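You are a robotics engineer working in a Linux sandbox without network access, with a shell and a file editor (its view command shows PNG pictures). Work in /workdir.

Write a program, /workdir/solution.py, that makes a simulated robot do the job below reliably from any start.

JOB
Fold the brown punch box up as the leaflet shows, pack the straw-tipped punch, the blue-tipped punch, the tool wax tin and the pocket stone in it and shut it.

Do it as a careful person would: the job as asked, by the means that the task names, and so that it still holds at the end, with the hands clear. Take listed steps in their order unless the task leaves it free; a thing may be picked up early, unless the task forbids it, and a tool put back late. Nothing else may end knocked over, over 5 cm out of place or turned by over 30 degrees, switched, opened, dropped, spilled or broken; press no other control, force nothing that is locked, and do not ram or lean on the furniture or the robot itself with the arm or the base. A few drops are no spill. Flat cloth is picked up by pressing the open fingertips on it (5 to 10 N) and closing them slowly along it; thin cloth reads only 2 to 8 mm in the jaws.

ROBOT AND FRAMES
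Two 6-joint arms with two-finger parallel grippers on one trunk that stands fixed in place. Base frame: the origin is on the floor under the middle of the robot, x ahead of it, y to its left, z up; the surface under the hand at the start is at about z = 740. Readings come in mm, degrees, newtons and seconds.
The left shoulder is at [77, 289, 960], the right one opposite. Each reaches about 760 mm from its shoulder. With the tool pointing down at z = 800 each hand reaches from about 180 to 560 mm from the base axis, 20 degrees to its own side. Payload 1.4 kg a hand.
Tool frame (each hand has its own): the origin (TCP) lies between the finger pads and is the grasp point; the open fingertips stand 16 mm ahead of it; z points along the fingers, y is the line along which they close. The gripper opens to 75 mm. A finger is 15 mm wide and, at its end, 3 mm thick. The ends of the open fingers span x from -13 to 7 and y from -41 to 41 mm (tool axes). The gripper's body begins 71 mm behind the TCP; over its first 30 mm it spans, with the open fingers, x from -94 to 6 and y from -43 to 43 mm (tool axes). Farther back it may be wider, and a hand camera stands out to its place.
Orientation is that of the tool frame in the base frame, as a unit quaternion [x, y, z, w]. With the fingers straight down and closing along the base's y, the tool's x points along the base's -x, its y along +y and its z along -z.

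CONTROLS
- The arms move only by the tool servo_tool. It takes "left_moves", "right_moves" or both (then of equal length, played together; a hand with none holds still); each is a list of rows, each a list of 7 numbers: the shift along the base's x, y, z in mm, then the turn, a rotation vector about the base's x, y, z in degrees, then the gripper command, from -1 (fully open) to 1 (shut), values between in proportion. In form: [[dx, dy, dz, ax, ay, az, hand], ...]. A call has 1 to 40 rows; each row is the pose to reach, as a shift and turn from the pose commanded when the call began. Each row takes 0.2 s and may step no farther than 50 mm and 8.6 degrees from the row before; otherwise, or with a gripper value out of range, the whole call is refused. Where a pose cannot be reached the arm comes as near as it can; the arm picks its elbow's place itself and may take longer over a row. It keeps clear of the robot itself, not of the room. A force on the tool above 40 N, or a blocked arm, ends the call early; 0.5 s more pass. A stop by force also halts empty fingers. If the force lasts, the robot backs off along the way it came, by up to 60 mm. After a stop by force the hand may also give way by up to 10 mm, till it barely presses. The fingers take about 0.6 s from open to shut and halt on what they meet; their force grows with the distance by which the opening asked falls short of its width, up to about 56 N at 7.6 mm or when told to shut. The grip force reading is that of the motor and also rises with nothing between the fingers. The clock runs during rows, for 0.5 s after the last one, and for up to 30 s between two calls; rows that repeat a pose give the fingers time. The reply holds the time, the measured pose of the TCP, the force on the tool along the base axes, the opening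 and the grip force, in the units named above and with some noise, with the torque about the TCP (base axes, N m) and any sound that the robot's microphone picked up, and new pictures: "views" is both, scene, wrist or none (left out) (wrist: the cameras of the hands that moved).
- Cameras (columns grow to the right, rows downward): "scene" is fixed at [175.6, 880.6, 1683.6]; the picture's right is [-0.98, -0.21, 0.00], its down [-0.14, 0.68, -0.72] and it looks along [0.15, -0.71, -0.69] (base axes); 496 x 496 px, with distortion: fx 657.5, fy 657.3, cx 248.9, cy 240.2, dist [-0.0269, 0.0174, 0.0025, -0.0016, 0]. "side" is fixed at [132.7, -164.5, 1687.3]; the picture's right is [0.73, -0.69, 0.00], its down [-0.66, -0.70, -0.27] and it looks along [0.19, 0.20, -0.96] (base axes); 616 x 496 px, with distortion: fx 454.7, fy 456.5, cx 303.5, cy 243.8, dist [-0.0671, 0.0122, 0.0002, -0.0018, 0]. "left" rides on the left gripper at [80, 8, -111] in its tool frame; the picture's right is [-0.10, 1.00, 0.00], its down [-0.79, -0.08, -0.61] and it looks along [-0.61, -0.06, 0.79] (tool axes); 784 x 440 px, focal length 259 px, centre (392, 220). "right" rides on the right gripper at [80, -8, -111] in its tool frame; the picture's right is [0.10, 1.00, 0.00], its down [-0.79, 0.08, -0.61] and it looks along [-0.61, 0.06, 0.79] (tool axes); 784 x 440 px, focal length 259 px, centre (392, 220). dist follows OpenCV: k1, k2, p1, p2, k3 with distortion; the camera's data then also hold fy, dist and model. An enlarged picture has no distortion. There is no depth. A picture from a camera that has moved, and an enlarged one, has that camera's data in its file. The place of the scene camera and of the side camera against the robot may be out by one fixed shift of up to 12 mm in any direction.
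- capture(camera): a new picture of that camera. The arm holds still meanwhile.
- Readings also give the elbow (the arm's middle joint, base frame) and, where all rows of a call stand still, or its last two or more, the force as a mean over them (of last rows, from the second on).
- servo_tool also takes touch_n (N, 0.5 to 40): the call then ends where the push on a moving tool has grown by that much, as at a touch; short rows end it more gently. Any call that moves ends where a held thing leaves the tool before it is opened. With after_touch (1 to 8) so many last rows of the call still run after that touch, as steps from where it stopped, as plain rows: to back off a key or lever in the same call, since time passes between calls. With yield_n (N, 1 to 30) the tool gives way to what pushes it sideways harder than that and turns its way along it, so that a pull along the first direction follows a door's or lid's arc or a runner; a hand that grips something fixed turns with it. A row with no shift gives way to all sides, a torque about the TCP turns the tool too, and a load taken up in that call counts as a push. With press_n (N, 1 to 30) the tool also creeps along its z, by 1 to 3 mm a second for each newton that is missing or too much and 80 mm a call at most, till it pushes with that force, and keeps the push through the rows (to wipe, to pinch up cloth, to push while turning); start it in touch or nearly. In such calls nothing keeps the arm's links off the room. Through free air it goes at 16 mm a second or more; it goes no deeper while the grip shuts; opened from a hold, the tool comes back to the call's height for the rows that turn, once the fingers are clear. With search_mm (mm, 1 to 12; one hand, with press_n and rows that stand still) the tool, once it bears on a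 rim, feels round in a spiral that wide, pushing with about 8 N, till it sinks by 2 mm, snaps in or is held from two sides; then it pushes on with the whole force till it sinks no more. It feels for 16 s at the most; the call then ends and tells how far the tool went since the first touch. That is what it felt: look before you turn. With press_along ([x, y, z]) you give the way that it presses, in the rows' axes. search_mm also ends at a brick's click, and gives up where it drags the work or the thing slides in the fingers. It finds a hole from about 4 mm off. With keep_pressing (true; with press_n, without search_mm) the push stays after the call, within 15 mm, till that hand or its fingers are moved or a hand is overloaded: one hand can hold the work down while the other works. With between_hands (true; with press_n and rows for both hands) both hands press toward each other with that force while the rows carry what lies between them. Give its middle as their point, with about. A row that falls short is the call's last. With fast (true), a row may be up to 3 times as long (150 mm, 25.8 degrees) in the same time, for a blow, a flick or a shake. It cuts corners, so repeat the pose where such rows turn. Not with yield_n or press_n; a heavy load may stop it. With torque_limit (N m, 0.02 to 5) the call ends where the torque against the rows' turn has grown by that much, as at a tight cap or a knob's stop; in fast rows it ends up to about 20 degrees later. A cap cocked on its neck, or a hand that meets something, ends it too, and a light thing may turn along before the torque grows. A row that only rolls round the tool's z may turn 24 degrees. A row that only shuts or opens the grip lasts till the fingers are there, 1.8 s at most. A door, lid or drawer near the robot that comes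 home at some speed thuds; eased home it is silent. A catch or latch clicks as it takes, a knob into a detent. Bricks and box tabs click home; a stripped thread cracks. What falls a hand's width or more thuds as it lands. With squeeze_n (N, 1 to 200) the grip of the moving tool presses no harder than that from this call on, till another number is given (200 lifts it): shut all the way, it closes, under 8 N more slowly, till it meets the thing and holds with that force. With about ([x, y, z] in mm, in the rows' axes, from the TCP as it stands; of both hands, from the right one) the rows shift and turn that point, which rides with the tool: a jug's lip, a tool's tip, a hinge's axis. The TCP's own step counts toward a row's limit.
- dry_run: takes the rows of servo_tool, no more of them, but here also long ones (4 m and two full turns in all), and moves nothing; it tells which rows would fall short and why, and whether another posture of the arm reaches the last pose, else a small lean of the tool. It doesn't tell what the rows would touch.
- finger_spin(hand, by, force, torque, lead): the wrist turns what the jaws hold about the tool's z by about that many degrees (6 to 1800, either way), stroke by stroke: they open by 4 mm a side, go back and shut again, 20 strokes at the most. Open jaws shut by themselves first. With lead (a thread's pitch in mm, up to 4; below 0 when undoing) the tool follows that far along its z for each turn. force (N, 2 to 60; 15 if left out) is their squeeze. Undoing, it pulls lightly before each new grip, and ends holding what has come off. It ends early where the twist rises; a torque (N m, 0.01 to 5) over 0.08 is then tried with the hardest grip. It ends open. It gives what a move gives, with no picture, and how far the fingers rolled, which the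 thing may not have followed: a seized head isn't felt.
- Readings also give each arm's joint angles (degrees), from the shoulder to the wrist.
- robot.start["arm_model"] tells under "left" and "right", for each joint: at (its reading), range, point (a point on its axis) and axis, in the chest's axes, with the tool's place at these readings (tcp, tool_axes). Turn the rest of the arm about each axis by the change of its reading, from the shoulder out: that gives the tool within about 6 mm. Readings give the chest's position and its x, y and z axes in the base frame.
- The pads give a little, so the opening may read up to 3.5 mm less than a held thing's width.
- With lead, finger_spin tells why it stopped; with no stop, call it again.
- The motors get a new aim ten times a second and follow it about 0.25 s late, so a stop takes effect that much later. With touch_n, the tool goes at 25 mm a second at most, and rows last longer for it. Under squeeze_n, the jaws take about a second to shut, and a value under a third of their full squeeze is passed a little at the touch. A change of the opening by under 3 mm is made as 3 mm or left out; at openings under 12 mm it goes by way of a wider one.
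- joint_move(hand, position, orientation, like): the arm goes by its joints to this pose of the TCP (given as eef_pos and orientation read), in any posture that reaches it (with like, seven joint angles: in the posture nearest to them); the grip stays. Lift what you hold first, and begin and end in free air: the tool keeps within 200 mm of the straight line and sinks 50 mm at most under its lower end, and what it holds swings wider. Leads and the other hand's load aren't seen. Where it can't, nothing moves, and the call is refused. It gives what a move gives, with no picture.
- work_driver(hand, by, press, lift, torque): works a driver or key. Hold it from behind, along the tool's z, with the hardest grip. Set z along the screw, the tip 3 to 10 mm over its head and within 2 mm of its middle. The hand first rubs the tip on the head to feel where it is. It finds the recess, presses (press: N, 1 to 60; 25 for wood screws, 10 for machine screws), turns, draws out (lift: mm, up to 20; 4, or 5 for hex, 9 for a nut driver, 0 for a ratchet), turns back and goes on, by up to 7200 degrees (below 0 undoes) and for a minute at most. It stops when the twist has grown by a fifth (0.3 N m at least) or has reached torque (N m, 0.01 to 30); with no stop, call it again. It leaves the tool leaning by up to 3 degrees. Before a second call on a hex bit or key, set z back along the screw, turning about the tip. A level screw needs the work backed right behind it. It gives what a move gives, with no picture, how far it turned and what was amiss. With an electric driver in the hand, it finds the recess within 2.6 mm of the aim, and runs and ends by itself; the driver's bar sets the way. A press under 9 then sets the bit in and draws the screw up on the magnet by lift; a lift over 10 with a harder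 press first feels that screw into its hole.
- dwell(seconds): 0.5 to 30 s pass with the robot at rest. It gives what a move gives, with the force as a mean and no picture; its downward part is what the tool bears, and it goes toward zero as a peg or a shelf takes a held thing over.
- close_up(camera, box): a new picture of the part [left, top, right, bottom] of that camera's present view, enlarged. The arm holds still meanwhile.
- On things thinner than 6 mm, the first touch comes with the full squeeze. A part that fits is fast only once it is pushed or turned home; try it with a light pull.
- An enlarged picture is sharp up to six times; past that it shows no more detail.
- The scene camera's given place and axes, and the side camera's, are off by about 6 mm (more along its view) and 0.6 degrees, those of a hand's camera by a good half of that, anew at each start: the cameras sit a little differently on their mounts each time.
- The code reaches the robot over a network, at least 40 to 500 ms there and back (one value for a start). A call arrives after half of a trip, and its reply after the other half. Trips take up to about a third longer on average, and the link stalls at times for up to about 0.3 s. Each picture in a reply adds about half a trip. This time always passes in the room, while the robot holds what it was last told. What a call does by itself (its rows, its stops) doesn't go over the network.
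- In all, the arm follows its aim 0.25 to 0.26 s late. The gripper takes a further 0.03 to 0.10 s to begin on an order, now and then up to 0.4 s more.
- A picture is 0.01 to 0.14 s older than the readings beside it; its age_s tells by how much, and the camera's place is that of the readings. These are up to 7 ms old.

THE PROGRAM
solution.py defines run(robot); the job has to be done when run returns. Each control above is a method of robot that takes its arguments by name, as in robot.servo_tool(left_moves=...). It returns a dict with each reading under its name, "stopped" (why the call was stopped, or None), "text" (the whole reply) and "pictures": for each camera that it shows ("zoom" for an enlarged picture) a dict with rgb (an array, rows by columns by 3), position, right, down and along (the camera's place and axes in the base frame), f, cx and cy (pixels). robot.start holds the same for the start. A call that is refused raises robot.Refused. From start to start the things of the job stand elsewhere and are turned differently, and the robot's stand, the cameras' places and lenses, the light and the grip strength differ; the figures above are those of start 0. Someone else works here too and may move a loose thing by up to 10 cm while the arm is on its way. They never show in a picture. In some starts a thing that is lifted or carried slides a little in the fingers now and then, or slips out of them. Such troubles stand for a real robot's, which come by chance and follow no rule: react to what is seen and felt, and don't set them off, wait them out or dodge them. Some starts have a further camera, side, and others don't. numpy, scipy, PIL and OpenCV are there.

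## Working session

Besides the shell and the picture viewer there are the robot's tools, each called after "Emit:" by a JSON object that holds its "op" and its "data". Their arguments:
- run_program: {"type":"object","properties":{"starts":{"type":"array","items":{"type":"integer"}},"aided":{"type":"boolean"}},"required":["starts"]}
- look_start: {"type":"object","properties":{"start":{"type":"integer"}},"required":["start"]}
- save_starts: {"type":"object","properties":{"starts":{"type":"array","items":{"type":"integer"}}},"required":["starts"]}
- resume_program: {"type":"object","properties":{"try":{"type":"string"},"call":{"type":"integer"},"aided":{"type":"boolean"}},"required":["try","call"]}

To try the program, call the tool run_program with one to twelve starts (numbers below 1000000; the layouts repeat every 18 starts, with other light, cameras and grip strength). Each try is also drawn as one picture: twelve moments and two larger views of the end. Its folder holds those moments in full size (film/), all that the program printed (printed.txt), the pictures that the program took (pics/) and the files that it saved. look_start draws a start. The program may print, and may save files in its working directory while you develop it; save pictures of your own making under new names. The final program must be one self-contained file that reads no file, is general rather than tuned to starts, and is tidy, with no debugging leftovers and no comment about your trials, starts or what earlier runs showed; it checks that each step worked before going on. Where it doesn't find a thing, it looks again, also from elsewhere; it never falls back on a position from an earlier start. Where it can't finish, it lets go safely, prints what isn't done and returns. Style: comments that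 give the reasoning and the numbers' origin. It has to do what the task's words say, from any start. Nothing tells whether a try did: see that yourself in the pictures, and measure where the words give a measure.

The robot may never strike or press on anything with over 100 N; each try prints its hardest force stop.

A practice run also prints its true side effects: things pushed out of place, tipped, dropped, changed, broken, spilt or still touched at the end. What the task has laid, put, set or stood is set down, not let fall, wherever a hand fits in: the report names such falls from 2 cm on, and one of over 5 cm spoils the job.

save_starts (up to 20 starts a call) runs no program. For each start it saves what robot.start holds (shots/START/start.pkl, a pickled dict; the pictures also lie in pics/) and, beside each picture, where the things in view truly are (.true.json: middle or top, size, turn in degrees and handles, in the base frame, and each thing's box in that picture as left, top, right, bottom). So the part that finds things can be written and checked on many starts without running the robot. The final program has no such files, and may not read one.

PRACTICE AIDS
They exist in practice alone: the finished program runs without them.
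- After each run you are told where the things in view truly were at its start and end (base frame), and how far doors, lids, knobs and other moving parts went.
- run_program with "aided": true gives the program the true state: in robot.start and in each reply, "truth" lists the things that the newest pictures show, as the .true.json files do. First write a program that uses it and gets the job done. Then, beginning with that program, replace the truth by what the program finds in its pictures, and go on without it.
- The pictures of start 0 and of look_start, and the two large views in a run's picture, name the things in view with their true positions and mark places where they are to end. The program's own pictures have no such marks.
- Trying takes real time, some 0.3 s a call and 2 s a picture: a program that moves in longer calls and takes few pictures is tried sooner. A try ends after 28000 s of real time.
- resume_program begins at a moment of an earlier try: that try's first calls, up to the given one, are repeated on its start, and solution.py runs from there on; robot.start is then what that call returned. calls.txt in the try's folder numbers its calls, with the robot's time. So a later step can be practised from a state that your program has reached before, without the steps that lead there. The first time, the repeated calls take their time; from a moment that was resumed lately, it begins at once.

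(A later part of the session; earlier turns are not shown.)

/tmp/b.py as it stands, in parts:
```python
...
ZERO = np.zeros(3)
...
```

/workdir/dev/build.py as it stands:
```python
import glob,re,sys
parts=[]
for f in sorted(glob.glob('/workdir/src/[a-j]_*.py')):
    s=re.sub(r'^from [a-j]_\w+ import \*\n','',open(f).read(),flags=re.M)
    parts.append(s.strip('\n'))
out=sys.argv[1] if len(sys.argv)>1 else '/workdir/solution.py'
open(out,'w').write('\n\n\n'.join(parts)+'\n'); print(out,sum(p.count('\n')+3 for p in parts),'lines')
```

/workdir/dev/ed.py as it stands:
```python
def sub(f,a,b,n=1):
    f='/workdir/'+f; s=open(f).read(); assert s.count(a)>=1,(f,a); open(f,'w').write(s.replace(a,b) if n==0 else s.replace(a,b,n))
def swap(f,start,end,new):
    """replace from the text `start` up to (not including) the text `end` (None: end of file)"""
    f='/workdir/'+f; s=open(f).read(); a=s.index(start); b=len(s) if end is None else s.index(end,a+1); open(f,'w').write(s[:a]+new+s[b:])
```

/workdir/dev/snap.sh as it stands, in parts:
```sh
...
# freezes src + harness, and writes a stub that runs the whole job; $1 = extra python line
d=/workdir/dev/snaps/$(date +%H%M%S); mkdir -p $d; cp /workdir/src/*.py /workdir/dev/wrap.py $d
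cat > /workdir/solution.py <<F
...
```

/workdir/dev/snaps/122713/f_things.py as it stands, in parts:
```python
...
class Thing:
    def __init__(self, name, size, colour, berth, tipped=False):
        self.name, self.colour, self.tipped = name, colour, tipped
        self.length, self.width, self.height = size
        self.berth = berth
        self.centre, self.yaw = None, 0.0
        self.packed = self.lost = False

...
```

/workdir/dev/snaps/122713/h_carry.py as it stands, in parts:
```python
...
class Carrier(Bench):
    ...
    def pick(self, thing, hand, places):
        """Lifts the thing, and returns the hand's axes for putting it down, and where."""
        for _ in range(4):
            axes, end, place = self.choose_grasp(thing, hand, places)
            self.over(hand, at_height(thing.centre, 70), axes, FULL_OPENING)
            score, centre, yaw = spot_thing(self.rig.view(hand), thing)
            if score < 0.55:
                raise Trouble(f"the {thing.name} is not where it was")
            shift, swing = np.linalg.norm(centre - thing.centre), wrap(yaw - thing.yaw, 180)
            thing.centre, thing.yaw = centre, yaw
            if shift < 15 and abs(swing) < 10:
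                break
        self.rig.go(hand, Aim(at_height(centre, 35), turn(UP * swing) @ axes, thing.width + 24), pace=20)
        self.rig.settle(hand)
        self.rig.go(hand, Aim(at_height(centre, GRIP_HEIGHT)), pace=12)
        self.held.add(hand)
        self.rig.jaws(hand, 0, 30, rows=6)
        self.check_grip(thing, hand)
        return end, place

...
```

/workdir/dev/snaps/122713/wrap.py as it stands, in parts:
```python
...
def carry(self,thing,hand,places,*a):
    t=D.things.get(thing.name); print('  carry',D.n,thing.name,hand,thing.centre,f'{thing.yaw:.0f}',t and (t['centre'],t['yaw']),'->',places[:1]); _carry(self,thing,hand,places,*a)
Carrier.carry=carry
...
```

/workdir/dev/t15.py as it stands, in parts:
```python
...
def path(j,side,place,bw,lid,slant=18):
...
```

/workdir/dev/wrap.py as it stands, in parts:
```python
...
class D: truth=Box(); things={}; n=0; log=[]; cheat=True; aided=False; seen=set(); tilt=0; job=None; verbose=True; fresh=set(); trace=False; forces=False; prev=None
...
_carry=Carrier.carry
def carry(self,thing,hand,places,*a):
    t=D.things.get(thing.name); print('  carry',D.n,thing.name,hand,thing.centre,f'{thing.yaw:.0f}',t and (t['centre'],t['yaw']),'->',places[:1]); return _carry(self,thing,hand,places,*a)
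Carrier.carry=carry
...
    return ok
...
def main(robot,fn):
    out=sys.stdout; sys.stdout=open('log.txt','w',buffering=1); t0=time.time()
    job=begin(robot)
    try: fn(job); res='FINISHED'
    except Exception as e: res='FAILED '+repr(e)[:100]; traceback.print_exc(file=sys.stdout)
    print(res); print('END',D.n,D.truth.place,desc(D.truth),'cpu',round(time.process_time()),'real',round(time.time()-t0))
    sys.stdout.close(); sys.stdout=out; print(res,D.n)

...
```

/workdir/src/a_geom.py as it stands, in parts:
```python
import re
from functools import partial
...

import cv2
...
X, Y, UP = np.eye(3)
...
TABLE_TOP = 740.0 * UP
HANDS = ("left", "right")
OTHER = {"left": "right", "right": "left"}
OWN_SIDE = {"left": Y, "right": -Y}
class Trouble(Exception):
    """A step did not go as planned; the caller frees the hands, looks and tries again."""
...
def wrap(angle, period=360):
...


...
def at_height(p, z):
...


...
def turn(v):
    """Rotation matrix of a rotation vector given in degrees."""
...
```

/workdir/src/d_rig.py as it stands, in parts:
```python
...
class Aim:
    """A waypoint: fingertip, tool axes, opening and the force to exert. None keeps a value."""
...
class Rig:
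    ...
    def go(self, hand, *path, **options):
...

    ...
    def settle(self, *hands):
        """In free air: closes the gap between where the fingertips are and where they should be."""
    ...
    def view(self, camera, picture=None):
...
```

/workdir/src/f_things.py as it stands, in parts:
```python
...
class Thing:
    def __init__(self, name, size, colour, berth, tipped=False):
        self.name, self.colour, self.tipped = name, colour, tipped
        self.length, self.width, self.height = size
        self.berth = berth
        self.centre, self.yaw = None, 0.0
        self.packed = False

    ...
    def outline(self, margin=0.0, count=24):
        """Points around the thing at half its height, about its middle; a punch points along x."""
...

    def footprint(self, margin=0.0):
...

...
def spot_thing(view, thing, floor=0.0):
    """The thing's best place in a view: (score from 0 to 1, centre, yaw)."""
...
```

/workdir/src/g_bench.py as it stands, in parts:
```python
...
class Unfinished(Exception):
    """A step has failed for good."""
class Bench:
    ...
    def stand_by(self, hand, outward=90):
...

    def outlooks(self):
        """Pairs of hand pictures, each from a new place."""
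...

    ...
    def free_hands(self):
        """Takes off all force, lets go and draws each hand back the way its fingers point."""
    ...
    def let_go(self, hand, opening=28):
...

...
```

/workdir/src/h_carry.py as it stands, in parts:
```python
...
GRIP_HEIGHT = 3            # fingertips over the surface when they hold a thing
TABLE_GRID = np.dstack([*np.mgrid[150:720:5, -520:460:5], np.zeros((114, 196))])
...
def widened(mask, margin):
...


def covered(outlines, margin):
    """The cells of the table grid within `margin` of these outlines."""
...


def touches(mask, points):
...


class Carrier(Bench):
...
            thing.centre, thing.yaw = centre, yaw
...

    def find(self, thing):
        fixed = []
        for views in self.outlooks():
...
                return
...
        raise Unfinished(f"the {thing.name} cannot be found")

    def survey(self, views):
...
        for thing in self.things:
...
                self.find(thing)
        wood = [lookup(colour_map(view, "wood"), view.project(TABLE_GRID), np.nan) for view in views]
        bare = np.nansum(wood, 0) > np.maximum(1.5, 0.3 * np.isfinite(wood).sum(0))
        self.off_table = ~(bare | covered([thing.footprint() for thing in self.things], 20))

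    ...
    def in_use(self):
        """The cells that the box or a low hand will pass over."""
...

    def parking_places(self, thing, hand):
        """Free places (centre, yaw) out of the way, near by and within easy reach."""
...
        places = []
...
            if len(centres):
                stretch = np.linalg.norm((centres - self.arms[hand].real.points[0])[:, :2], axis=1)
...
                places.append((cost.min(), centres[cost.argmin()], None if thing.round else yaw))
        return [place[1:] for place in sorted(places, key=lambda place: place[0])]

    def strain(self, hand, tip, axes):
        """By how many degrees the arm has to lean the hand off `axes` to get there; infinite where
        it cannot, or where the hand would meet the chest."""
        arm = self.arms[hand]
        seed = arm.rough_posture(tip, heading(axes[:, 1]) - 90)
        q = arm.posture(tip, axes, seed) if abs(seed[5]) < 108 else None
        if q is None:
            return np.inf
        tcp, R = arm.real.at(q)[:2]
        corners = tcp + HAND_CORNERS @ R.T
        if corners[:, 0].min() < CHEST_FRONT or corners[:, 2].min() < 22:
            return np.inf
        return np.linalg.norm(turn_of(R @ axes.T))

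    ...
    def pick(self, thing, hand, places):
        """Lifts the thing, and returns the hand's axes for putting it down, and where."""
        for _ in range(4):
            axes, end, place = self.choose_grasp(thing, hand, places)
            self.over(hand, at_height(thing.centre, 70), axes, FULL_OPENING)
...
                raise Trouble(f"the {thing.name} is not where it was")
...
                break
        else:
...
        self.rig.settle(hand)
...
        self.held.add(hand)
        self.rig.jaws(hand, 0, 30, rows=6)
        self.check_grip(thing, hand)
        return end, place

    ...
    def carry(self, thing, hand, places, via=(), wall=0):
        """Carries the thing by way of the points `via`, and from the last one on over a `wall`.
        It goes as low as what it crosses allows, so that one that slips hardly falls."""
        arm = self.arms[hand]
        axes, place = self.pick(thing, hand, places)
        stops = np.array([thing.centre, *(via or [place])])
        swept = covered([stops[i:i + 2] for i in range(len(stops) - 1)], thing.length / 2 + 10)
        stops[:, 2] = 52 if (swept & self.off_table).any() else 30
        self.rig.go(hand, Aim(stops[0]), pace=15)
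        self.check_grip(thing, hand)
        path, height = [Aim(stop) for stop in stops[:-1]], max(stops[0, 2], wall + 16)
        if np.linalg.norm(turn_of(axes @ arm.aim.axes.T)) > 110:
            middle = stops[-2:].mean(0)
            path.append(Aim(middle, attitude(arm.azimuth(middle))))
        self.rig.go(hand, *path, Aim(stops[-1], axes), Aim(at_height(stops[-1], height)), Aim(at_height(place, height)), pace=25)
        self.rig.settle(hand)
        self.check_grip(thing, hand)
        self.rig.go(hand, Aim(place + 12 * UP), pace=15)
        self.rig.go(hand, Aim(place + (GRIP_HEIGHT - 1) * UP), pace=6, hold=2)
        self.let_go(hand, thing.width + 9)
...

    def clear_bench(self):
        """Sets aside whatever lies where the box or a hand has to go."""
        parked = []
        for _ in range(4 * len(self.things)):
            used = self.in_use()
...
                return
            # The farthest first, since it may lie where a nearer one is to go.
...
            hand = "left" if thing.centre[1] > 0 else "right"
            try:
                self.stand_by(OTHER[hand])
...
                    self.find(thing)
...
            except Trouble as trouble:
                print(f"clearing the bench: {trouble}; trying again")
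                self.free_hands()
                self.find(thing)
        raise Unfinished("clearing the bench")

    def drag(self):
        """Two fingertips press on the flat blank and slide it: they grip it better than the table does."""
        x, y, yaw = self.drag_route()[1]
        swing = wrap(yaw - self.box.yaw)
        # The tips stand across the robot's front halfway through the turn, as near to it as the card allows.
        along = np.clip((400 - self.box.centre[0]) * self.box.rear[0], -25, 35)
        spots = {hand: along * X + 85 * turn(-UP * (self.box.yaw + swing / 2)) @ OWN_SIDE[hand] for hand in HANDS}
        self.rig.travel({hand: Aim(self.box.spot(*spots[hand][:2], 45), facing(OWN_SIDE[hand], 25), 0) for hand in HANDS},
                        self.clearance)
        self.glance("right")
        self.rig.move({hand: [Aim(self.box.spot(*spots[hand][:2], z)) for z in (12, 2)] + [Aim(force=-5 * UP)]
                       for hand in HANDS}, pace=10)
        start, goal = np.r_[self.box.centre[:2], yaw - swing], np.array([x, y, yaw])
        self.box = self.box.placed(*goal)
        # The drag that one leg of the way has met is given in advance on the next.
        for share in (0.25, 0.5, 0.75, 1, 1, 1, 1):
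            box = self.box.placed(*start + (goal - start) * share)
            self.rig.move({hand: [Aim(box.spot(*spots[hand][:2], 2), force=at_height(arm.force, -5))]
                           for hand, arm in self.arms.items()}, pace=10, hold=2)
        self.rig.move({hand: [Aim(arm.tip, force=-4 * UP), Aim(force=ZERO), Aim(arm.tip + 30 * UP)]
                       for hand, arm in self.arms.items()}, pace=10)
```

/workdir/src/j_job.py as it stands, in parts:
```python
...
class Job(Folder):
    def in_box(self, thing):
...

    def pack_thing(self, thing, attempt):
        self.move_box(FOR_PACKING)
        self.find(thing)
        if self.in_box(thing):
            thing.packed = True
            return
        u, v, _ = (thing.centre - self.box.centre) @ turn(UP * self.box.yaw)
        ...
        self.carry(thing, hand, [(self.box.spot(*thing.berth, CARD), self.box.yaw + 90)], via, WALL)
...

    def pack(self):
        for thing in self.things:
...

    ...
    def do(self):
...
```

```bash
cd /workdir && python3 - <<'E'
import sys; sys.path[:0]=['dev']
from ed import *
swap('src/h_carry.py','    def parking_places','    def strain','''    def parking_places(self, thing, hand):
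        """Free places (centre, yaw) out of the way, near by and within easy reach."""
        taken = widened(self.in_use(), 5) | covered([other.footprint() for other in self.things if other is not thing], 25)
        places = []
        for margin, yaw in product((20, 10), (0,) if thing.round else (0, 90)):
            barred = taken | widened(self.off_table, margin)
            centres = TABLE_GRID[(TABLE_GRID[..., 0] > 270) & (TABLE_GRID @ OWN_SIDE[hand] > 100) & ~barred]
            centres = centres[~touches(barred, centres[:, None] + thing.outline() @ turn(UP * yaw).T)]
            if len(centres):
                stretch = np.linalg.norm((centres - self.arms[hand].real.points[0])[:, :2], axis=1)
                cost = np.linalg.norm(centres - thing.centre, axis=1) + 3 * np.maximum(0, abs(stretch - 375) - 95) - 15 * margin
                places.append((cost.min(), centres[cost.argmin()], None if thing.round else yaw))
        return [place[1:] for place in sorted(places, key=lambda place: place[0])]

''')
sub('src/a_geom.py','from functools import partial\n','from functools import partial\nfrom itertools import product\n')
swap('src/h_carry.py','    def clear_bench','    def drag(self','''    def clear_bench(self):
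        """Sets aside whatever lies where the box or a hand has to go."""
        parked = []
        for _ in range(4 * len(self.things)):
            used = self.in_use()
            in_the_way = [thing for thing in self.things if thing not in parked and touches(used, thing.footprint())]
            if not in_the_way:
                return
            # The farthest first, since it may lie where a nearer one is to go.
            thing = max(in_the_way, key=lambda t: t.centre[0])
            hand = "left" if thing.centre[1] > 0 else "right"
            try:
                self.stand_by(OTHER[hand])
                place = self.carry(thing, hand, self.parking_places(thing, hand))
                if not self.sight(thing, [self.rig.view(hand)]):
                    self.find(thing)
                parked += [thing] * int(np.linalg.norm((thing.centre - place)[:2]) < 15)
            except Trouble as trouble:
                print(f"clearing the bench: {trouble}; trying again")
                self.free_hands()
                self.find(thing)
        raise Unfinished("clearing the bench")

''')
swap('src/h_carry.py','    def find(self, thing)','        wood = [lookup','''    def sight(self, thing, views, floor=0.0, sure=0.55):
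        """Updates the thing's place from the view that shows it best, if any does. Other things
        in the room score under 0.5."""
        score, centre, yaw = max((spot_thing(view, thing, floor) for view in views), key=lambda found: found[0])
        if score > sure:
            thing.centre, thing.yaw = centre, yaw
        return score > sure

    def find(self, thing):
        fixed = []
        for views in self.outlooks():
            if self.sight(thing, views) or fixed and self.sight(thing, [self.rig.view(name) for name in fixed]):
                return
            fixed = [name for name in self.rig.table_colours if name not in HANDS]
        raise Unfinished(f"the {thing.name} cannot be found")

    def survey(self, views):
        """Places the things, and notes where the pictures show something else than table."""
        for thing in self.things:
            if not self.sight(thing, views, sure=0.7):
                self.find(thing)
''')
sub('src/f_things.py','self.packed = self.lost = False','self.packed = False')
swap('src/h_carry.py','''            score, centre, yaw = spot_thing(self.rig.view(hand), thing)
            if score < 0.55:
                raise Trouble(f"the {thing.name} is not where it was")''','        self.rig.settle(hand)\n        self.rig.go(hand, Aim(at_height(centre, GRIP','''            centre, yaw = thing.centre, thing.yaw
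            if not self.sight(thing, [self.rig.view(hand)], sure=0.4):
                raise Trouble(f"the {thing.name} is not where it was")
            swing = wrap(thing.yaw - yaw, 180)
            if np.linalg.norm(thing.centre - centre) < 15 and abs(swing) < 10:
                break
        else:
            raise Trouble(f"the {thing.name} does not stay where it is seen")
        self.rig.go(hand, Aim(at_height(thing.centre, 35), turn(UP * swing) @ axes, thing.width + 24), pace=20)
''')
sub('src/h_carry.py','Aim(at_height(centre, GRIP_HEIGHT)), pace=12','Aim(at_height(thing.centre, GRIP_HEIGHT)), pace=12')
sub('src/h_carry.py','        self.let_go(hand, thing.width + 9)\n','        self.let_go(hand, thing.width + 9)\n        return place\n')
swap('src/j_job.py','        score, centre, yaw = spot_thing','    def pack(self)','''        thing.packed = self.sight(thing, [self.rig.view(hand)], CARD, 0.3) and self.in_box(thing)

''')
sub('dev/wrap.py',"places[:1]); _carry(self,thing,hand,places,*a)","places[:1]); return _carry(self,thing,hand,places,*a)")
sub('dev/wrap.py',"def main(robot,fn):","""_sight=Carrier.sight
def sight(self,thing,views,floor=0.0,sure=0.55):
    with open('sights.pkl','ab') as f: pickle.dump((D.n,[(v.rgb,v.place.copy(),v.axes.copy(),v.table) for v in views[:3]],thing.name,floor,D.things.get(thing.name)),f)
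    sc=max(spot_thing(v,thing,floor)[0] for v in views[:3]); ok=_sight(self,thing,views,floor,sure); t=D.things.get(thing.name)
    if len(views)<4: print('  sight',D.n,sys._getframe(1).f_code.co_name,thing.name[:6],ok,f'{sc:.2f}',(thing.centre+self.off+TABLE_TOP-t['centre'])[:2] if t and ok else thing.centre)
    return ok
Carrier.sight=sight
def main(robot,fn):""")
E
export OMP_NUM_THREADS=1; python3 dev/t11.py 2>&1 | grep -E "NO|Err|rror"; sed -n '/def pick/,/def check_grip/p' src/h_carry.py; dev/snap.sh
```

```text
    def pick(self, thing, hand, places):
        """Lifts the thing, and returns the hand's axes for putting it down, and where."""
        for _ in range(4):
            axes, end, place = self.choose_grasp(thing, hand, places)
            self.over(hand, at_height(thing.centre, 70), axes, FULL_OPENING)
            centre, yaw = thing.centre, thing.yaw
            if not self.sight(thing, [self.rig.view(hand)], sure=0.4):
                raise Trouble(f"the {thing.name} is not where it was")
            swing = wrap(thing.yaw - yaw, 180)
            if np.linalg.norm(thing.centre - centre) < 15 and abs(swing) < 10:
                break
        else:
            raise Trouble(f"the {thing.name} does not stay where it is seen")
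        self.rig.go(hand, Aim(at_height(thing.centre, 35), turn(UP * swing) @ axes, thing.width + 24), pace=20)
        self.rig.settle(hand)
        self.rig.go(hand, Aim(at_height(thing.centre, GRIP_HEIGHT)), pace=12)
        self.held.add(hand)
        self.rig.jaws(hand, 0, 30, rows=6)
        self.check_grip(thing, hand)
        return end, place

    def check_grip(self, thing, hand):
```

```bash
cd /workdir && python3 - <<'E'
import sys; sys.path[:0]=['dev']
from ed import *
swap('src/h_carry.py','    def sight(','    def find(','''    def sight(self, thing, views, floor=0.0, sure=0.55):
        """Updates the thing's place from the view that shows it best. Other things in the room
        score under 0.5; where the thing is expected, a part of it will do."""
        score, centre, yaw = max((spot_thing(view, thing, floor) for view in views), key=lambda found: found[0])
        if score < 0.3 or score < sure and np.linalg.norm(centre - thing.centre) > 25:
            return False
        thing.centre, thing.yaw = centre, yaw
        return True

''')
sub('src/f_things.py','self.centre, self.yaw = None, 0.0','self.centre, self.yaw = ZERO, 0.0')
sub('src/h_carry.py',', sure=0.4)',')')
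sub('src/j_job.py','CARD, 0.3)','CARD)')
sub('src/h_carry.py','        return place\n','        thing.centre = place + thing.height / 2 * UP\n')
sub('src/h_carry.py','''                place = self.carry(thing, hand, self.parking_places(thing, hand))
''','''                self.carry(thing, hand, self.parking_places(thing, hand))
                place = thing.centre
''')
sub('src/h_carry.py','np.linalg.norm((thing.centre - place)[:2]) < 15','np.linalg.norm(thing.centre - place) < 15')
E
dev/snap.sh; python3 dev/build.py /tmp/b.py && python3 -c "import sys; sys.path[:0]=['/tmp']; import b"
```

```text
/tmp/b.py 1856 lines
```

Emit:
{"op": "run_program", "data": {"starts": [0,1,2,3,4,5,6,7,8,9,10,11], "aided": true}}

```text
start 0: the program ran to its end; ended at 1081 s after 625 calls; force stops 0; side effects: none; picture: runs/073_start0/film.png
truly, at the start (base frame, mm): brown punch box middle [345.0, -6.0, 741.0], turned -91.0 degrees; straw-tipped punch middle [439.0, 257.0, 749.0], turned 12.0 degrees; brown punch box inside top [347.0, -6.0, 743.0], turned -91.0 degrees; blue-tipped punch middle [305.0, 187.0, 748.0], turned -26.0 degrees; tool wax tin middle [515.0, -205.0, 749.0], turned 27.0 degrees; pocket stone middle [293.0, -249.0, 748.0], turned -133.0 degrees; brown punch box left side middle [347.0, 93.0, 741.0], turned to -0.0 degrees (shut 90.0, open 0.0); brown punch box left front ear middle [257.0, 94.0, 741.0], turned to -0.0 degrees (shut 90.0, open 0.0); brown punch box right side middle [344.0, -105.0, 741.0], turned to -0.0 degrees (shut 90.0, open 0.0); brown punch box left back ear middle [433.0, 92.0, 741.0], turned to 0.0 degrees (shut 90.0, open 0.0); brown punch box right back ear middle [430.0, -106.0, 741.0], turned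 to 0.0 degrees (shut 90.0, open 0.0); brown punch box front wall middle [259.0, -5.0, 741.0], turned to -0.0 degrees (shut 90.0, open 0.0); brown punch box right front ear middle [255.0, -104.0, 741.0], turned to -0.0 degrees (shut 90.0, open 0.0); brown punch box wall top middle [233.0, -5.0, 741.0], turned to -0.0 degrees (shut 90.0, open 0.0); brown punch box inner wall middle [207.0, -4.0, 741.0], turned to 0.0 degrees (shut 90.0, open 0.0); brown punch box back wall middle [432.0, -7.0, 741.0], turned to -0.0 degrees (shut 90.0, open 0.0)
truly, at the end (base frame, mm): brown punch box middle [391.0, -49.0, 741.0], turned -1.0 degrees; straw-tipped punch middle [388.0, -2.0, 752.0], turned 179.0 degrees; brown punch box inside top [391.0, -48.0, 743.0], turned -1.0 degrees; blue-tipped punch middle [396.0, -29.0, 751.0], turned -9.0 degrees; tool wax tin middle [350.0, -68.0, 752.0], turned 85.0 degrees; brown punch box wall top middle [390.0, -110.0, 787.0], turned to 81.6 degrees (shut 90.0, open 0.0); brown punch box front wall middle [390.0, -114.0, 764.0], turned to 89.4 degrees (shut 90.0, open 0.0); brown punch box inner wall middle [390.0, -107.0, 765.0], turned to 97.4 degrees (shut 90.0, open 0.0); brown punch box lid flap middle [390.0, -102.0, 762.0], turned to 83.7 degrees (shut 90.0, open 0.0); brown punch box left front ear middle [343.0, -110.0, 764.0], turned to 89.6 degrees (shut 90.0, open 0.0); brown punch box back wall middle [392.0, 16.0, 764.0], turned to 87.4 degrees (shut 90.0, open 0.0); brown punch box lid middle [391.0, -42.0, 783.0], turned to 95.8 degrees (shut 90.0, open 0.0); brown punch box left back ear middle [341.0, 12.0, 764.0], turned to 89.4 degrees (shut 90.0, open 0.0); brown punch box right back ear middle [443.0, 11.0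, 764.0], turned to 89.4 degrees (shut 90.0, open 0.0); brown punch box right side middle [467.0, -50.0, 764.0], turned to 90.4 degrees (shut 90.0, open 0.0); brown punch box right lid wing middle [464.0, -45.0, 766.0], turned to 87.7 degrees (shut 90.0, open 0.0)
truly, parts that move: brown punch box left side turns from 90 (shut) to 0 (open) degrees: -0 at the start, -0 to 158.5 on the way, 90.4 at the end; brown punch box left front ear turns from 90 (shut) to 0 (open) degrees: -0 at the start, -70.9 to 144.7 on the way, 89.6 at the end; brown punch box right side turns from 90 (shut) to 0 (open) degrees: -0 at the start, -0 to 158 on the way, 90.4 at the end; brown punch box left back ear turns from 90 (shut) to 0 (open) degrees: 0 at the start, -70.9 to 168.3 on the way, 89.4 at the end; brown punch box right back ear turns from 90 (shut) to 0 (open) degrees: 0 at the start, -69.3 to 159.9 on the way, 89.4 at the end; brown punch box front wall turns from 90 (shut) to 0 (open) degrees: -0 at the start, -0 to 90.7 on the way, 89.4 at the end; brown punch box right front ear turns from 90 (shut) to 0 (open) degrees: -0 at the start, -69.3 to 144.9 on the way, 89.6 at the end; brown punch box wall top turns from 90 (shut) to 0 (open) degrees: -0 at the start, -0 to 97.9 on the way, 81.6 at the end
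FINISHED 625

start 1: the program ran to its end; ended at 389 s after 273 calls; force stops 0; side effects: none; picture: runs/073_start1/film.png
truly, at the start (base frame, mm): brown punch box middle [443.0, -48.0, 741.0], turned 121.0 degrees; straw-tipped punch middle [244.0, 222.0, 749.0], turned -102.0 degrees; brown punch box inside top [441.0, -49.0, 743.0], turned 121.0 degrees; blue-tipped punch middle [465.0, 229.0, 748.0], turned -28.0 degrees; tool wax tin middle [358.0, -374.0, 749.0], turned 83.0 degrees; pocket stone middle [450.0, -241.0, 748.0], turned -89.0 degrees; brown punch box right side middle [392.0, 37.0, 741.0], turned to -0.0 degrees (shut 90.0, open 0.0); brown punch box right back ear middle [318.0, -7.0, 741.0], turned to 0.0 degrees (shut 90.0, open 0.0); brown punch box right front ear middle [469.0, 82.0, 741.0], turned to -0.0 degrees (shut 90.0, open 0.0); brown punch box lid middle [298.0, -134.0, 741.0], turned to -0.0 degrees (shut 90.0, open 0.0); brown punch box right lid wing middle [250.0, -60.0, 741.0], turned to 0.0 degrees (shut 90.0, open 0.0); brown punch box lid flap middle [232.0, -174.0, 741.0], turned to 0.0 degrees (shut 90.0, open 0.0); brown punch box left lid wing middle [341.0, -212.0, 741.0], turned to 0.0 degrees (shut 90.0, open 0.0); brown punch box back wall middle [368.0, -93.0, 741.0], turned to -0.0 degrees (shut 90.0, open 0.0); brown punch box left back ear middle [419.0, -177.0, 741.0], turned to 0.0 degrees (shut 90.0, open 0.0); brown punch box front wall middle [517.0, -4.0, 741.0], turned to -0.0 degrees (shut 90.0, open 0.0)
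truly, at the end (base frame, mm): brown punch box middle [373.0, -55.0, 742.0], turned -33.0 degrees; straw-tipped punch middle [350.0, 333.0, 749.0], turned -180.0 degrees; brown punch box inside top [374.0, -53.0, 743.0], turned -33.0 degrees; blue-tipped punch middle [524.0, 259.0, 748.0], turned -90.0 degrees; tool wax tin middle [315.0, -435.0, 749.0], turned 72.0 degrees; pocket stone middle [521.0, -254.0, 748.0], turned -91.0 degrees; brown punch box left lid wing middle [391.0, 137.0, 742.0], turned to 0.3 degrees (shut 90.0, open 0.0); brown punch box right front ear middle [408.0, -183.0, 742.0], turned to 0.3 degrees (shut 90.0, open 0.0); brown punch box left back ear middle [336.0, 71.0, 742.0], turned to 0.4 degrees (shut 90.0, open 0.0); brown punch box wall top middle [312.0, -150.0, 742.0], turned to 0.3 degrees (shut 90.0, open 0.0); brown punch box front wall middle [326.0, -128.0, 741.0], turned to -0.0 degrees (shut 90.0, open 0.0); brown punch box inner wall middle [299.0, -171.0, 742.0], turned to 0.1 degrees (shut 90.0, open 0.0); brown punch box lid middle [464.0, 87.0, 742.0], turned to 0.0 degrees (shut 90.0, open 0.0); brown punch box back wall middle [420.0, 18.0, 742.0], turned to -0.0 degrees (shut 90.0, open 0.0); brown punch box right side middle [457.0, -108.0, 742.0], turned to 0.3 degrees (shut 90.0, open 0.0); brown punch box lid flap middle [505.0, 152.0, 742.0], turned to 0.0 degrees (shut 90.0, open 0.0)
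truly, parts that move: brown punch box right side turns from 90 (shut) to 0 (open) degrees: -0 at the start, -0 to 0.3 on the way, 0.3 at the end; brown punch box right back ear turns from 90 (shut) to 0 (open) degrees: 0 at the start, 0 to 0.2 on the way, 0.2 at the end; brown punch box right front ear turns from 90 (shut) to 0 (open) degrees: -0 at the start, -0 to 0.3 on the way, 0.3 at the end; brown punch box lid turns from 90 (shut) to 0 (open) degrees: -0 at the start, -0.1 to 0.2 on the way, 0 at the end; brown punch box right lid wing turns from 90 (shut) to 0 (open) degrees: 0 at the start, 0 to 0.1 on the way, 0.1 at the end; brown punch box lid flap turns from 90 (shut) to 0 (open) degrees: 0 at the start, 0 to 0 on the way, 0 at the end; brown punch box left lid wing turns from 90 (shut) to 0 (open) degrees: 0 at the start, 0 to 0.3 on the way, 0.3 at the end; brown punch box back wall turns from 90 (shut) to 0 (open) degrees: -0 at the start, -0 to 0.1 on the way, -0 at the end
FAILED Unfinished('moving the box') 273

start 2: the program ran to its end; ended at 1152 s after 624 calls; force stops 0; side effects: none; picture: runs/073_start2/film.png
truly, at the start (base frame, mm): brown punch box middle [408.0, -72.0, 741.0], turned -94.0 degrees; straw-tipped punch middle [448.0, 144.0, 749.0], turned -144.0 degrees; brown punch box inside top [409.0, -72.0, 743.0], turned -94.0 degrees; blue-tipped punch middle [622.0, 100.0, 748.0], turned 5.0 degrees; tool wax tin middle [414.0, -290.0, 749.0], turned -63.0 degrees; pocket stone middle [538.0, -364.0, 748.0], turned 60.0 degrees; brown punch box right front ear middle [312.0, -165.0, 741.0], turned to -0.0 degrees (shut 90.0, open 0.0); brown punch box right side middle [401.0, -171.0, 741.0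], turned to -0.0 degrees (shut 90.0, open 0.0); brown punch box front wall middle [321.0, -66.0, 741.0], turned to -0.0 degrees (shut 90.0, open 0.0); brown punch box wall top middle [295.0, -64.0, 741.0], turned to -0.0 degrees (shut 90.0, open 0.0); brown punch box right back ear middle [487.0, -176.0, 741.0], turned to 0.0 degrees (shut 90.0, open 0.0); brown punch box inner wall middle [270.0, -62.0, 741.0], turned to -0.0 degrees (shut 90.0, open 0.0); brown punch box back wall middle [494.0, -78.0, 741.0], turned to -0.0 degrees (shut 90.0, open 0.0); folded blue t-shirt middle [540.0, 508.0, 769.0], turned -89.0 degrees; brown punch box right lid wing middle [572.0, -172.0, 741.0], turned to 0.0 degrees (shut 90.0, open 0.0); brown punch box left front ear middle [325.0, 33.0, 741.0], turned to -0.0 degrees (shut 90.0, open 0.0)
truly, at the end (base frame, mm): brown punch box middle [389.0, -52.0, 741.0], turned -1.0 degrees; straw-tipped punch middle [390.0, -6.0, 752.0], turned 176.0 degrees; brown punch box inside top [389.0, -50.0, 743.0], turned -1.0 degrees; blue-tipped punch middle [390.0, -30.0, 751.0], turned 170.0 degrees; pocket stone middle [414.0, -82.0, 751.0], turned 180.0 degrees; brown punch box wall top middle [388.0, -113.0, 787.0], turned to 81.6 degrees (shut 90.0, open 0.0); brown punch box front wall middle [388.0, -116.0, 764.0], turned to 89.4 degrees (shut 90.0, open 0.0); brown punch box inner wall middle [388.0, -109.0, 765.0], turned to 97.4 degrees (shut 90.0, open 0.0); brown punch box lid flap middle [388.0, -105.0, 765.0], turned to 85.4 degrees (shut 90.0, open 0.0); brown punch box right front ear middle [436.0, -113.0, 764.0], turned to 89.6 degrees (shut 90.0, open 0.0); brown punch box left front ear middle [340.0, -113.0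, 764.0], turned to 89.6 degrees (shut 90.0, open 0.0); brown punch box back wall middle [389.0, 13.0, 764.0], turned to 87.3 degrees (shut 90.0, open 0.0); brown punch box lid middle [389.0, -45.0, 785.0], turned to 94.2 degrees (shut 90.0, open 0.0); brown punch box left back ear middle [338.0, 9.0, 764.0], turned to 89.4 degrees (shut 90.0, open 0.0); brown punch box right back ear middle [440.0, 8.0, 764.0], turned to 89.4 degrees (shut 90.0, open 0.0); brown punch box right lid wing middle [461.0, -48.0, 768.0], turned to 88.4 degrees (shut 90.0, open 0.0)
truly, parts that move: brown punch box right front ear turns from 90 (shut) to 0 (open) degrees: -0 at the start, -70.5 to 145.9 on the way, 89.6 at the end; brown punch box right side turns from 90 (shut) to 0 (open) degrees: -0 at the start, -0 to 158.4 on the way, 89.4 at the end; brown punch box front wall turns from 90 (shut) to 0 (open) degrees: -0 at the start, -0.2 to 90.6 on the way, 89.4 at the end; brown punch box wall top turns from 90 (shut) to 0 (open) degrees: -0 at the start, -0 to 98.3 on the way, 81.6 at the end; brown punch box right back ear turns from 90 (shut) to 0 (open) degrees: 0 at the start, -70.5 to 164.8 on the way, 89.4 at the end; brown punch box inner wall turns from 90 (shut) to 0 (open) degrees: -0 at the start, -0 to 108.4 on the way, 97.4 at the end; brown punch box back wall turns from 90 (shut) to 0 (open) degrees: -0 at the start, -0.9 to 90.9 on the way, 87.3 at the end; brown punch box right lid wing turns from 90 (shut) to 0 (open) degrees: 0 at the start, 0 to 160 on the way, 88.4 at the end
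FINISHED 624

start 3: the program ran to its end; ended at 1138 s after 596 calls; force stops 0; side effects: none; picture: runs/073_start3/film.png
truly, at the start (base frame, mm): brown punch box middle [367.0, 12.0, 741.0], turned -94.0 degrees; straw-tipped punch middle [419.0, 197.0, 749.0], turned -135.0 degrees; brown punch box inside top [368.0, 11.0, 743.0], turned -94.0 degrees; blue-tipped punch middle [286.0, 191.0, 748.0], turned 124.0 degrees; tool wax tin middle [283.0, -168.0, 749.0], turned 2.0 degrees; pocket stone middle [380.0, -162.0, 748.0], turned -86.0 degrees; brown punch box right side middle [359.0, -87.0, 741.0], turned to -0.0 degrees (shut 90.0, open 0.0); brown punch box right front ear middle [270.0, -80.0, 741.0], turned to -0.0 degrees (shut 90.0, open 0.0); brown punch box left side middle [374.0, 110.0, 741.0], turned to -0.0 degrees (shut 90.0, open 0.0); brown punch box left front ear middle [285.0, 117.0, 741.0], turned to -0.0 degrees (shut 90.0, open 0.0); brown punch box left back ear middle [460.0, 104.0, 741.0], turned to 0.0 degrees (shut 90.0, open 0.0); brown punch box right back ear middle [445.0, -94.0, 741.0], turned to 0.0 degrees (shut 90.0, open 0.0); brown punch box front wall middle [280.0, 18.0, 741.0], turned to -0.0 degrees (shut 90.0, open 0.0); brown punch box wall top middle [254.0, 20.0, 741.0], turned to -0.0 degrees (shut 90.0, open 0.0); brown punch box inner wall middle [229.0, 22.0, 741.0], turned to 0.0 degrees (shut 90.0, open 0.0); brown punch box back wall middle [453.0, 5.0, 741.0], turned to -0.0 degrees (shut 90.0, open 0.0)
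truly, at the end (base frame, mm): brown punch box middle [390.0, -49.0, 741.0], turned -1.0 degrees; straw-tipped punch middle [389.0, 0.0, 752.0], turned 3.0 degrees; brown punch box inside top [390.0, -47.0, 743.0], turned -1.0 degrees; tool wax tin middle [353.0, -74.0, 752.0], turned 61.0 degrees; pocket stone middle [414.0, -79.0, 751.0], turned 0.0 degrees; brown punch box wall top middle [390.0, -110.0, 787.0], turned to 83.9 degrees (shut 90.0, open 0.0); brown punch box front wall middle [390.0, -113.0, 764.0], turned to 89.4 degrees (shut 90.0, open 0.0); brown punch box inner wall middle [390.0, -106.0, 765.0], turned to 95.1 degrees (shut 90.0, open 0.0); brown punch box lid flap middle [390.0, -101.0, 762.0], turned to 83.7 degrees (shut 90.0, open 0.0); brown punch box left front ear middle [342.0, -109.0, 764.0], turned to 89.6 degrees (shut 90.0, open 0.0); brown punch box back wall middle [391.0, 16.0, 764.0], turned to 87.4 degrees (shut 90.0, open 0.0); brown punch box lid middle [390.0, -42.0, 783.0], turned to 95.8 degrees (shut 90.0, open 0.0); brown punch box left back ear middle [340.0, 13.0, 764.0], turned to 89.4 degrees (shut 90.0, open 0.0); brown punch box right back ear middle [442.0, 12.0, 764.0], turned to 89.4 degrees (shut 90.0, open 0.0); brown punch box right side middle [467.0, -50.0, 764.0], turned to 90.1 degrees (shut 90.0, open 0.0); brown punch box right lid wing middle [463.0, -44.0, 766.0], turned to 88.1 degrees (shut 90.0, open 0.0)
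truly, parts that move: brown punch box right side turns from 90 (shut) to 0 (open) degrees: -0 at the start, -0 to 158.1 on the way, 90.1 at the end; brown punch box right front ear turns from 90 (shut) to 0 (open) degrees: -0 at the start, -69.8 to 145 on the way, 89.6 at the end; brown punch box left side turns from 90 (shut) to 0 (open) degrees: -0 at the start, -0 to 159.8 on the way, 90 at the end; brown punch box left front ear turns from 90 (shut) to 0 (open) degrees: -0 at the start, -75.3 to 145.3 on the way, 89.6 at the end; brown punch box left back ear turns from 90 (shut) to 0 (open) degrees: 0 at the start, -75.2 to 168.9 on the way, 89.4 at the end; brown punch box right back ear turns from 90 (shut) to 0 (open) degrees: 0 at the start, -69.8 to 153.1 on the way, 89.4 at the end; brown punch box front wall turns from 90 (shut) to 0 (open) degrees: -0 at the start, -0 to 90.6 on the way, 89.4 at the end; brown punch box wall top turns from 90 (shut) to 0 (open) degrees: -0 at the start, -0 to 98.3 on the way, 83.9 at the end
FINISHED 596

start 4: the program ran to its end; ended at 1223 s after 608 calls; force stops 0; side effects: none; picture: runs/073_start4/film.png
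truly, at the start (base frame, mm): brown punch box middle [325.0, -29.0, 741.0], turned -80.0 degrees; straw-tipped punch middle [389.0, 232.0, 749.0], turned 106.0 degrees; brown punch box inside top [327.0, -28.0, 743.0], turned -80.0 degrees; blue-tipped punch middle [245.0, 157.0, 748.0], turned -164.0 degrees; tool wax tin middle [327.0, -215.0, 749.0], turned -27.0 degrees; pocket stone middle [427.0, -262.0, 748.0], turned -49.0 degrees; brown punch box right side middle [342.0, -126.0, 741.0], turned to -0.0 degrees (shut 90.0, open 0.0); brown punch box right front ear middle [254.0, -141.0, 741.0], turned to -0.0 degrees (shut 90.0, open 0.0); brown punch box right back ear middle [427.0, -111.0, 741.0], turned to 0.0 degrees (shut 90.0, open 0.0); brown punch box front wall middle [239.0, -43.0, 741.0], turned to -0.0 degrees (shut 90.0, open 0.0); brown punch box back wall middle [411.0, -14.0, 741.0], turned to -0.0 degrees (shut 90.0, open 0.0); brown punch box right lid wing middle [509.0, -87.0, 741.0], turned to 0.0 degrees (shut 90.0, open 0.0); brown punch box wall top middle [214.0, -48.0, 741.0], turned to -0.0 degrees (shut 90.0, open 0.0); brown punch box left side middle [308.0, 69.0, 741.0], turned to -0.0 degrees (shut 90.0, open 0.0); brown punch box left front ear middle [220.0, 54.0, 741.0], turned to -0.0 degrees (shut 90.0, open 0.0); brown punch box inner wall middle [189.0, -52.0, 741.0], turned to 0.0 degrees (shut 90.0, open 0.0)
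truly, at the end (base frame, mm): brown punch box middle [390.0, -57.0, 741.0], turned -2.0 degrees; straw-tipped punch middle [388.0, -9.0, 752.0], turned 180.0 degrees; brown punch box inside top [390.0, -55.0, 743.0], turned -2.0 degrees; tool wax tin middle [353.0, -76.0, 752.0], turned 32.0 degrees; pocket stone middle [414.0, -86.0, 751.0], turned -2.0 degrees; brown punch box wall top middle [388.0, -118.0, 787.0], turned to 82.4 degrees (shut 90.0, open 0.0); brown punch box front wall middle [388.0, -121.0, 764.0], turned to 89.4 degrees (shut 90.0, open 0.0); brown punch box inner wall middle [388.0, -114.0, 765.0], turned to 96.6 degrees (shut 90.0, open 0.0); brown punch box lid flap middle [388.0, -109.0, 762.0], turned to 83.7 degrees (shut 90.0, open 0.0); brown punch box left front ear middle [340.0, -116.0, 764.0], turned to 89.6 degrees (shut 90.0, open 0.0); brown punch box back wall middle [392.0, 8.0, 764.0], turned to 87.4 degrees (shut 90.0, open 0.0); brown punch box lid middle [390.0, -50.0, 783.0], turned to 95.8 degrees (shut 90.0, open 0.0); brown punch box left back ear middle [341.0, 6.0, 764.0], turned to 89.4 degrees (shut 90.0, open 0.0); brown punch box right back ear middle [443.0, 2.0, 764.0], turned to 89.4 degrees (shut 90.0, open 0.0); brown punch box right side middle [466.0, -59.0, 764.0], turned to 89.8 degrees (shut 90.0, open 0.0); brown punch box right lid wing middle [462.0, -54.0, 766.0], turned to 89.6 degrees (shut 90.0, open 0.0)
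truly, parts that move: brown punch box right side turns from 90 (shut) to 0 (open) degrees: -0 at the start, -0 to 159.1 on the way, 89.8 at the end; brown punch box right front ear turns from 90 (shut) to 0 (open) degrees: -0 at the start, -73 to 146 on the way, 89.6 at the end; brown punch box right back ear turns from 90 (shut) to 0 (open) degrees: 0 at the start, -72.9 to 156.2 on the way, 89.4 at the end; brown punch box front wall turns from 90 (shut) to 0 (open) degrees: -0 at the start, -0 to 90.5 on the way, 89.4 at the end; brown punch box back wall turns from 90 (shut) to 0 (open) degrees: -0 at the start, -0.5 to 91.1 on the way, 87.4 at the end; brown punch box right lid wing turns from 90 (shut) to 0 (open) degrees: 0 at the start, 0 to 161 on the way, 89.6 at the end; brown punch box wall top turns from 90 (shut) to 0 (open) degrees: -0 at the start, -0 to 98.1 on the way, 82.4 at the end; brown punch box left side turns from 90 (shut) to 0 (open) degrees: -0 at the start, -0 to 158.9 on the way, 89.8 at the end
FINISHED 608

start 5: the program ran to its end; ended at 379 s after 275 calls; force stops 0; side effects: none; picture: runs/073_start5/film.png
truly, at the start (base frame, mm): brown punch box middle [508.0, -148.0, 741.0], turned 55.0 degrees; straw-tipped punch middle [411.0, 84.0, 749.0], turned 12.0 degrees; brown punch box inside top [506.0, -147.0, 743.0], turned 55.0 degrees; blue-tipped punch middle [547.0, 95.0, 748.0], turned -145.0 degrees; tool wax tin middle [525.0, -419.0, 749.0], turned 170.0 degrees; pocket stone middle [440.0, -368.0, 748.0], turned 64.0 degrees; folded blue t-shirt middle [540.0, 458.0, 769.0], turned -89.0 degrees; folded blue t-shirt middle [536.0, 448.0, 749.0], turned -91.0 degrees; brown punch box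 right lid wing middle [418.0, 22.0, 741.0], turned to 0.0 degrees (shut 90.0, open 0.0)
truly, at the end (base frame, mm): brown punch box middle [371.0, -61.0, 742.0], turned -33.0 degrees; straw-tipped punch middle [585.0, 212.0, 749.0], turned 89.0 degrees; brown punch box inside top [371.0, -59.0, 743.0], turned -33.0 degrees; blue-tipped punch middle [540.0, 234.0, 748.0], turned -91.0 degrees; tool wax tin middle [525.0, -419.0, 749.0], turned 170.0 degrees; pocket stone middle [439.0, -396.0, 748.0], turned -1.0 degrees; brown punch box left lid wing middle [390.0, 131.0, 742.0], turned to 0.5 degrees (shut 90.0, open 0.0); brown punch box right front ear middle [405.0, -190.0, 742.0], turned to 0.1 degrees (shut 90.0, open 0.0); brown punch box left back ear middle [335.0, 65.0, 742.0], turned to 0.1 degrees (shut 90.0, open 0.0); brown punch box wall top middle [309.0, -155.0, 742.0], turned to 0.4 degrees (shut 90.0, open 0.0); brown punch box front wall middle [323.0, -134.0, 742.0], turned to 0.0 degrees (shut 90.0, open 0.0); brown punch box inner wall middle [295.0, -177.0, 742.0], turned to 0.0 degrees (shut 90.0, open 0.0); brown punch box lid middle [463.0, 80.0, 742.0], turned to 0.0 degrees (shut 90.0, open 0.0); brown punch box back wall middle [418.0, 12.0, 742.0], turned to -0.0 degrees (shut 90.0, open 0.0); brown punch box right side middle [454.0, -115.0, 742.0], turned to 0.2 degrees (shut 90.0, open 0.0); brown punch box lid flap middle [505.0, 144.0, 742.0], turned to 0.0 degrees (shut 90.0, open 0.0)
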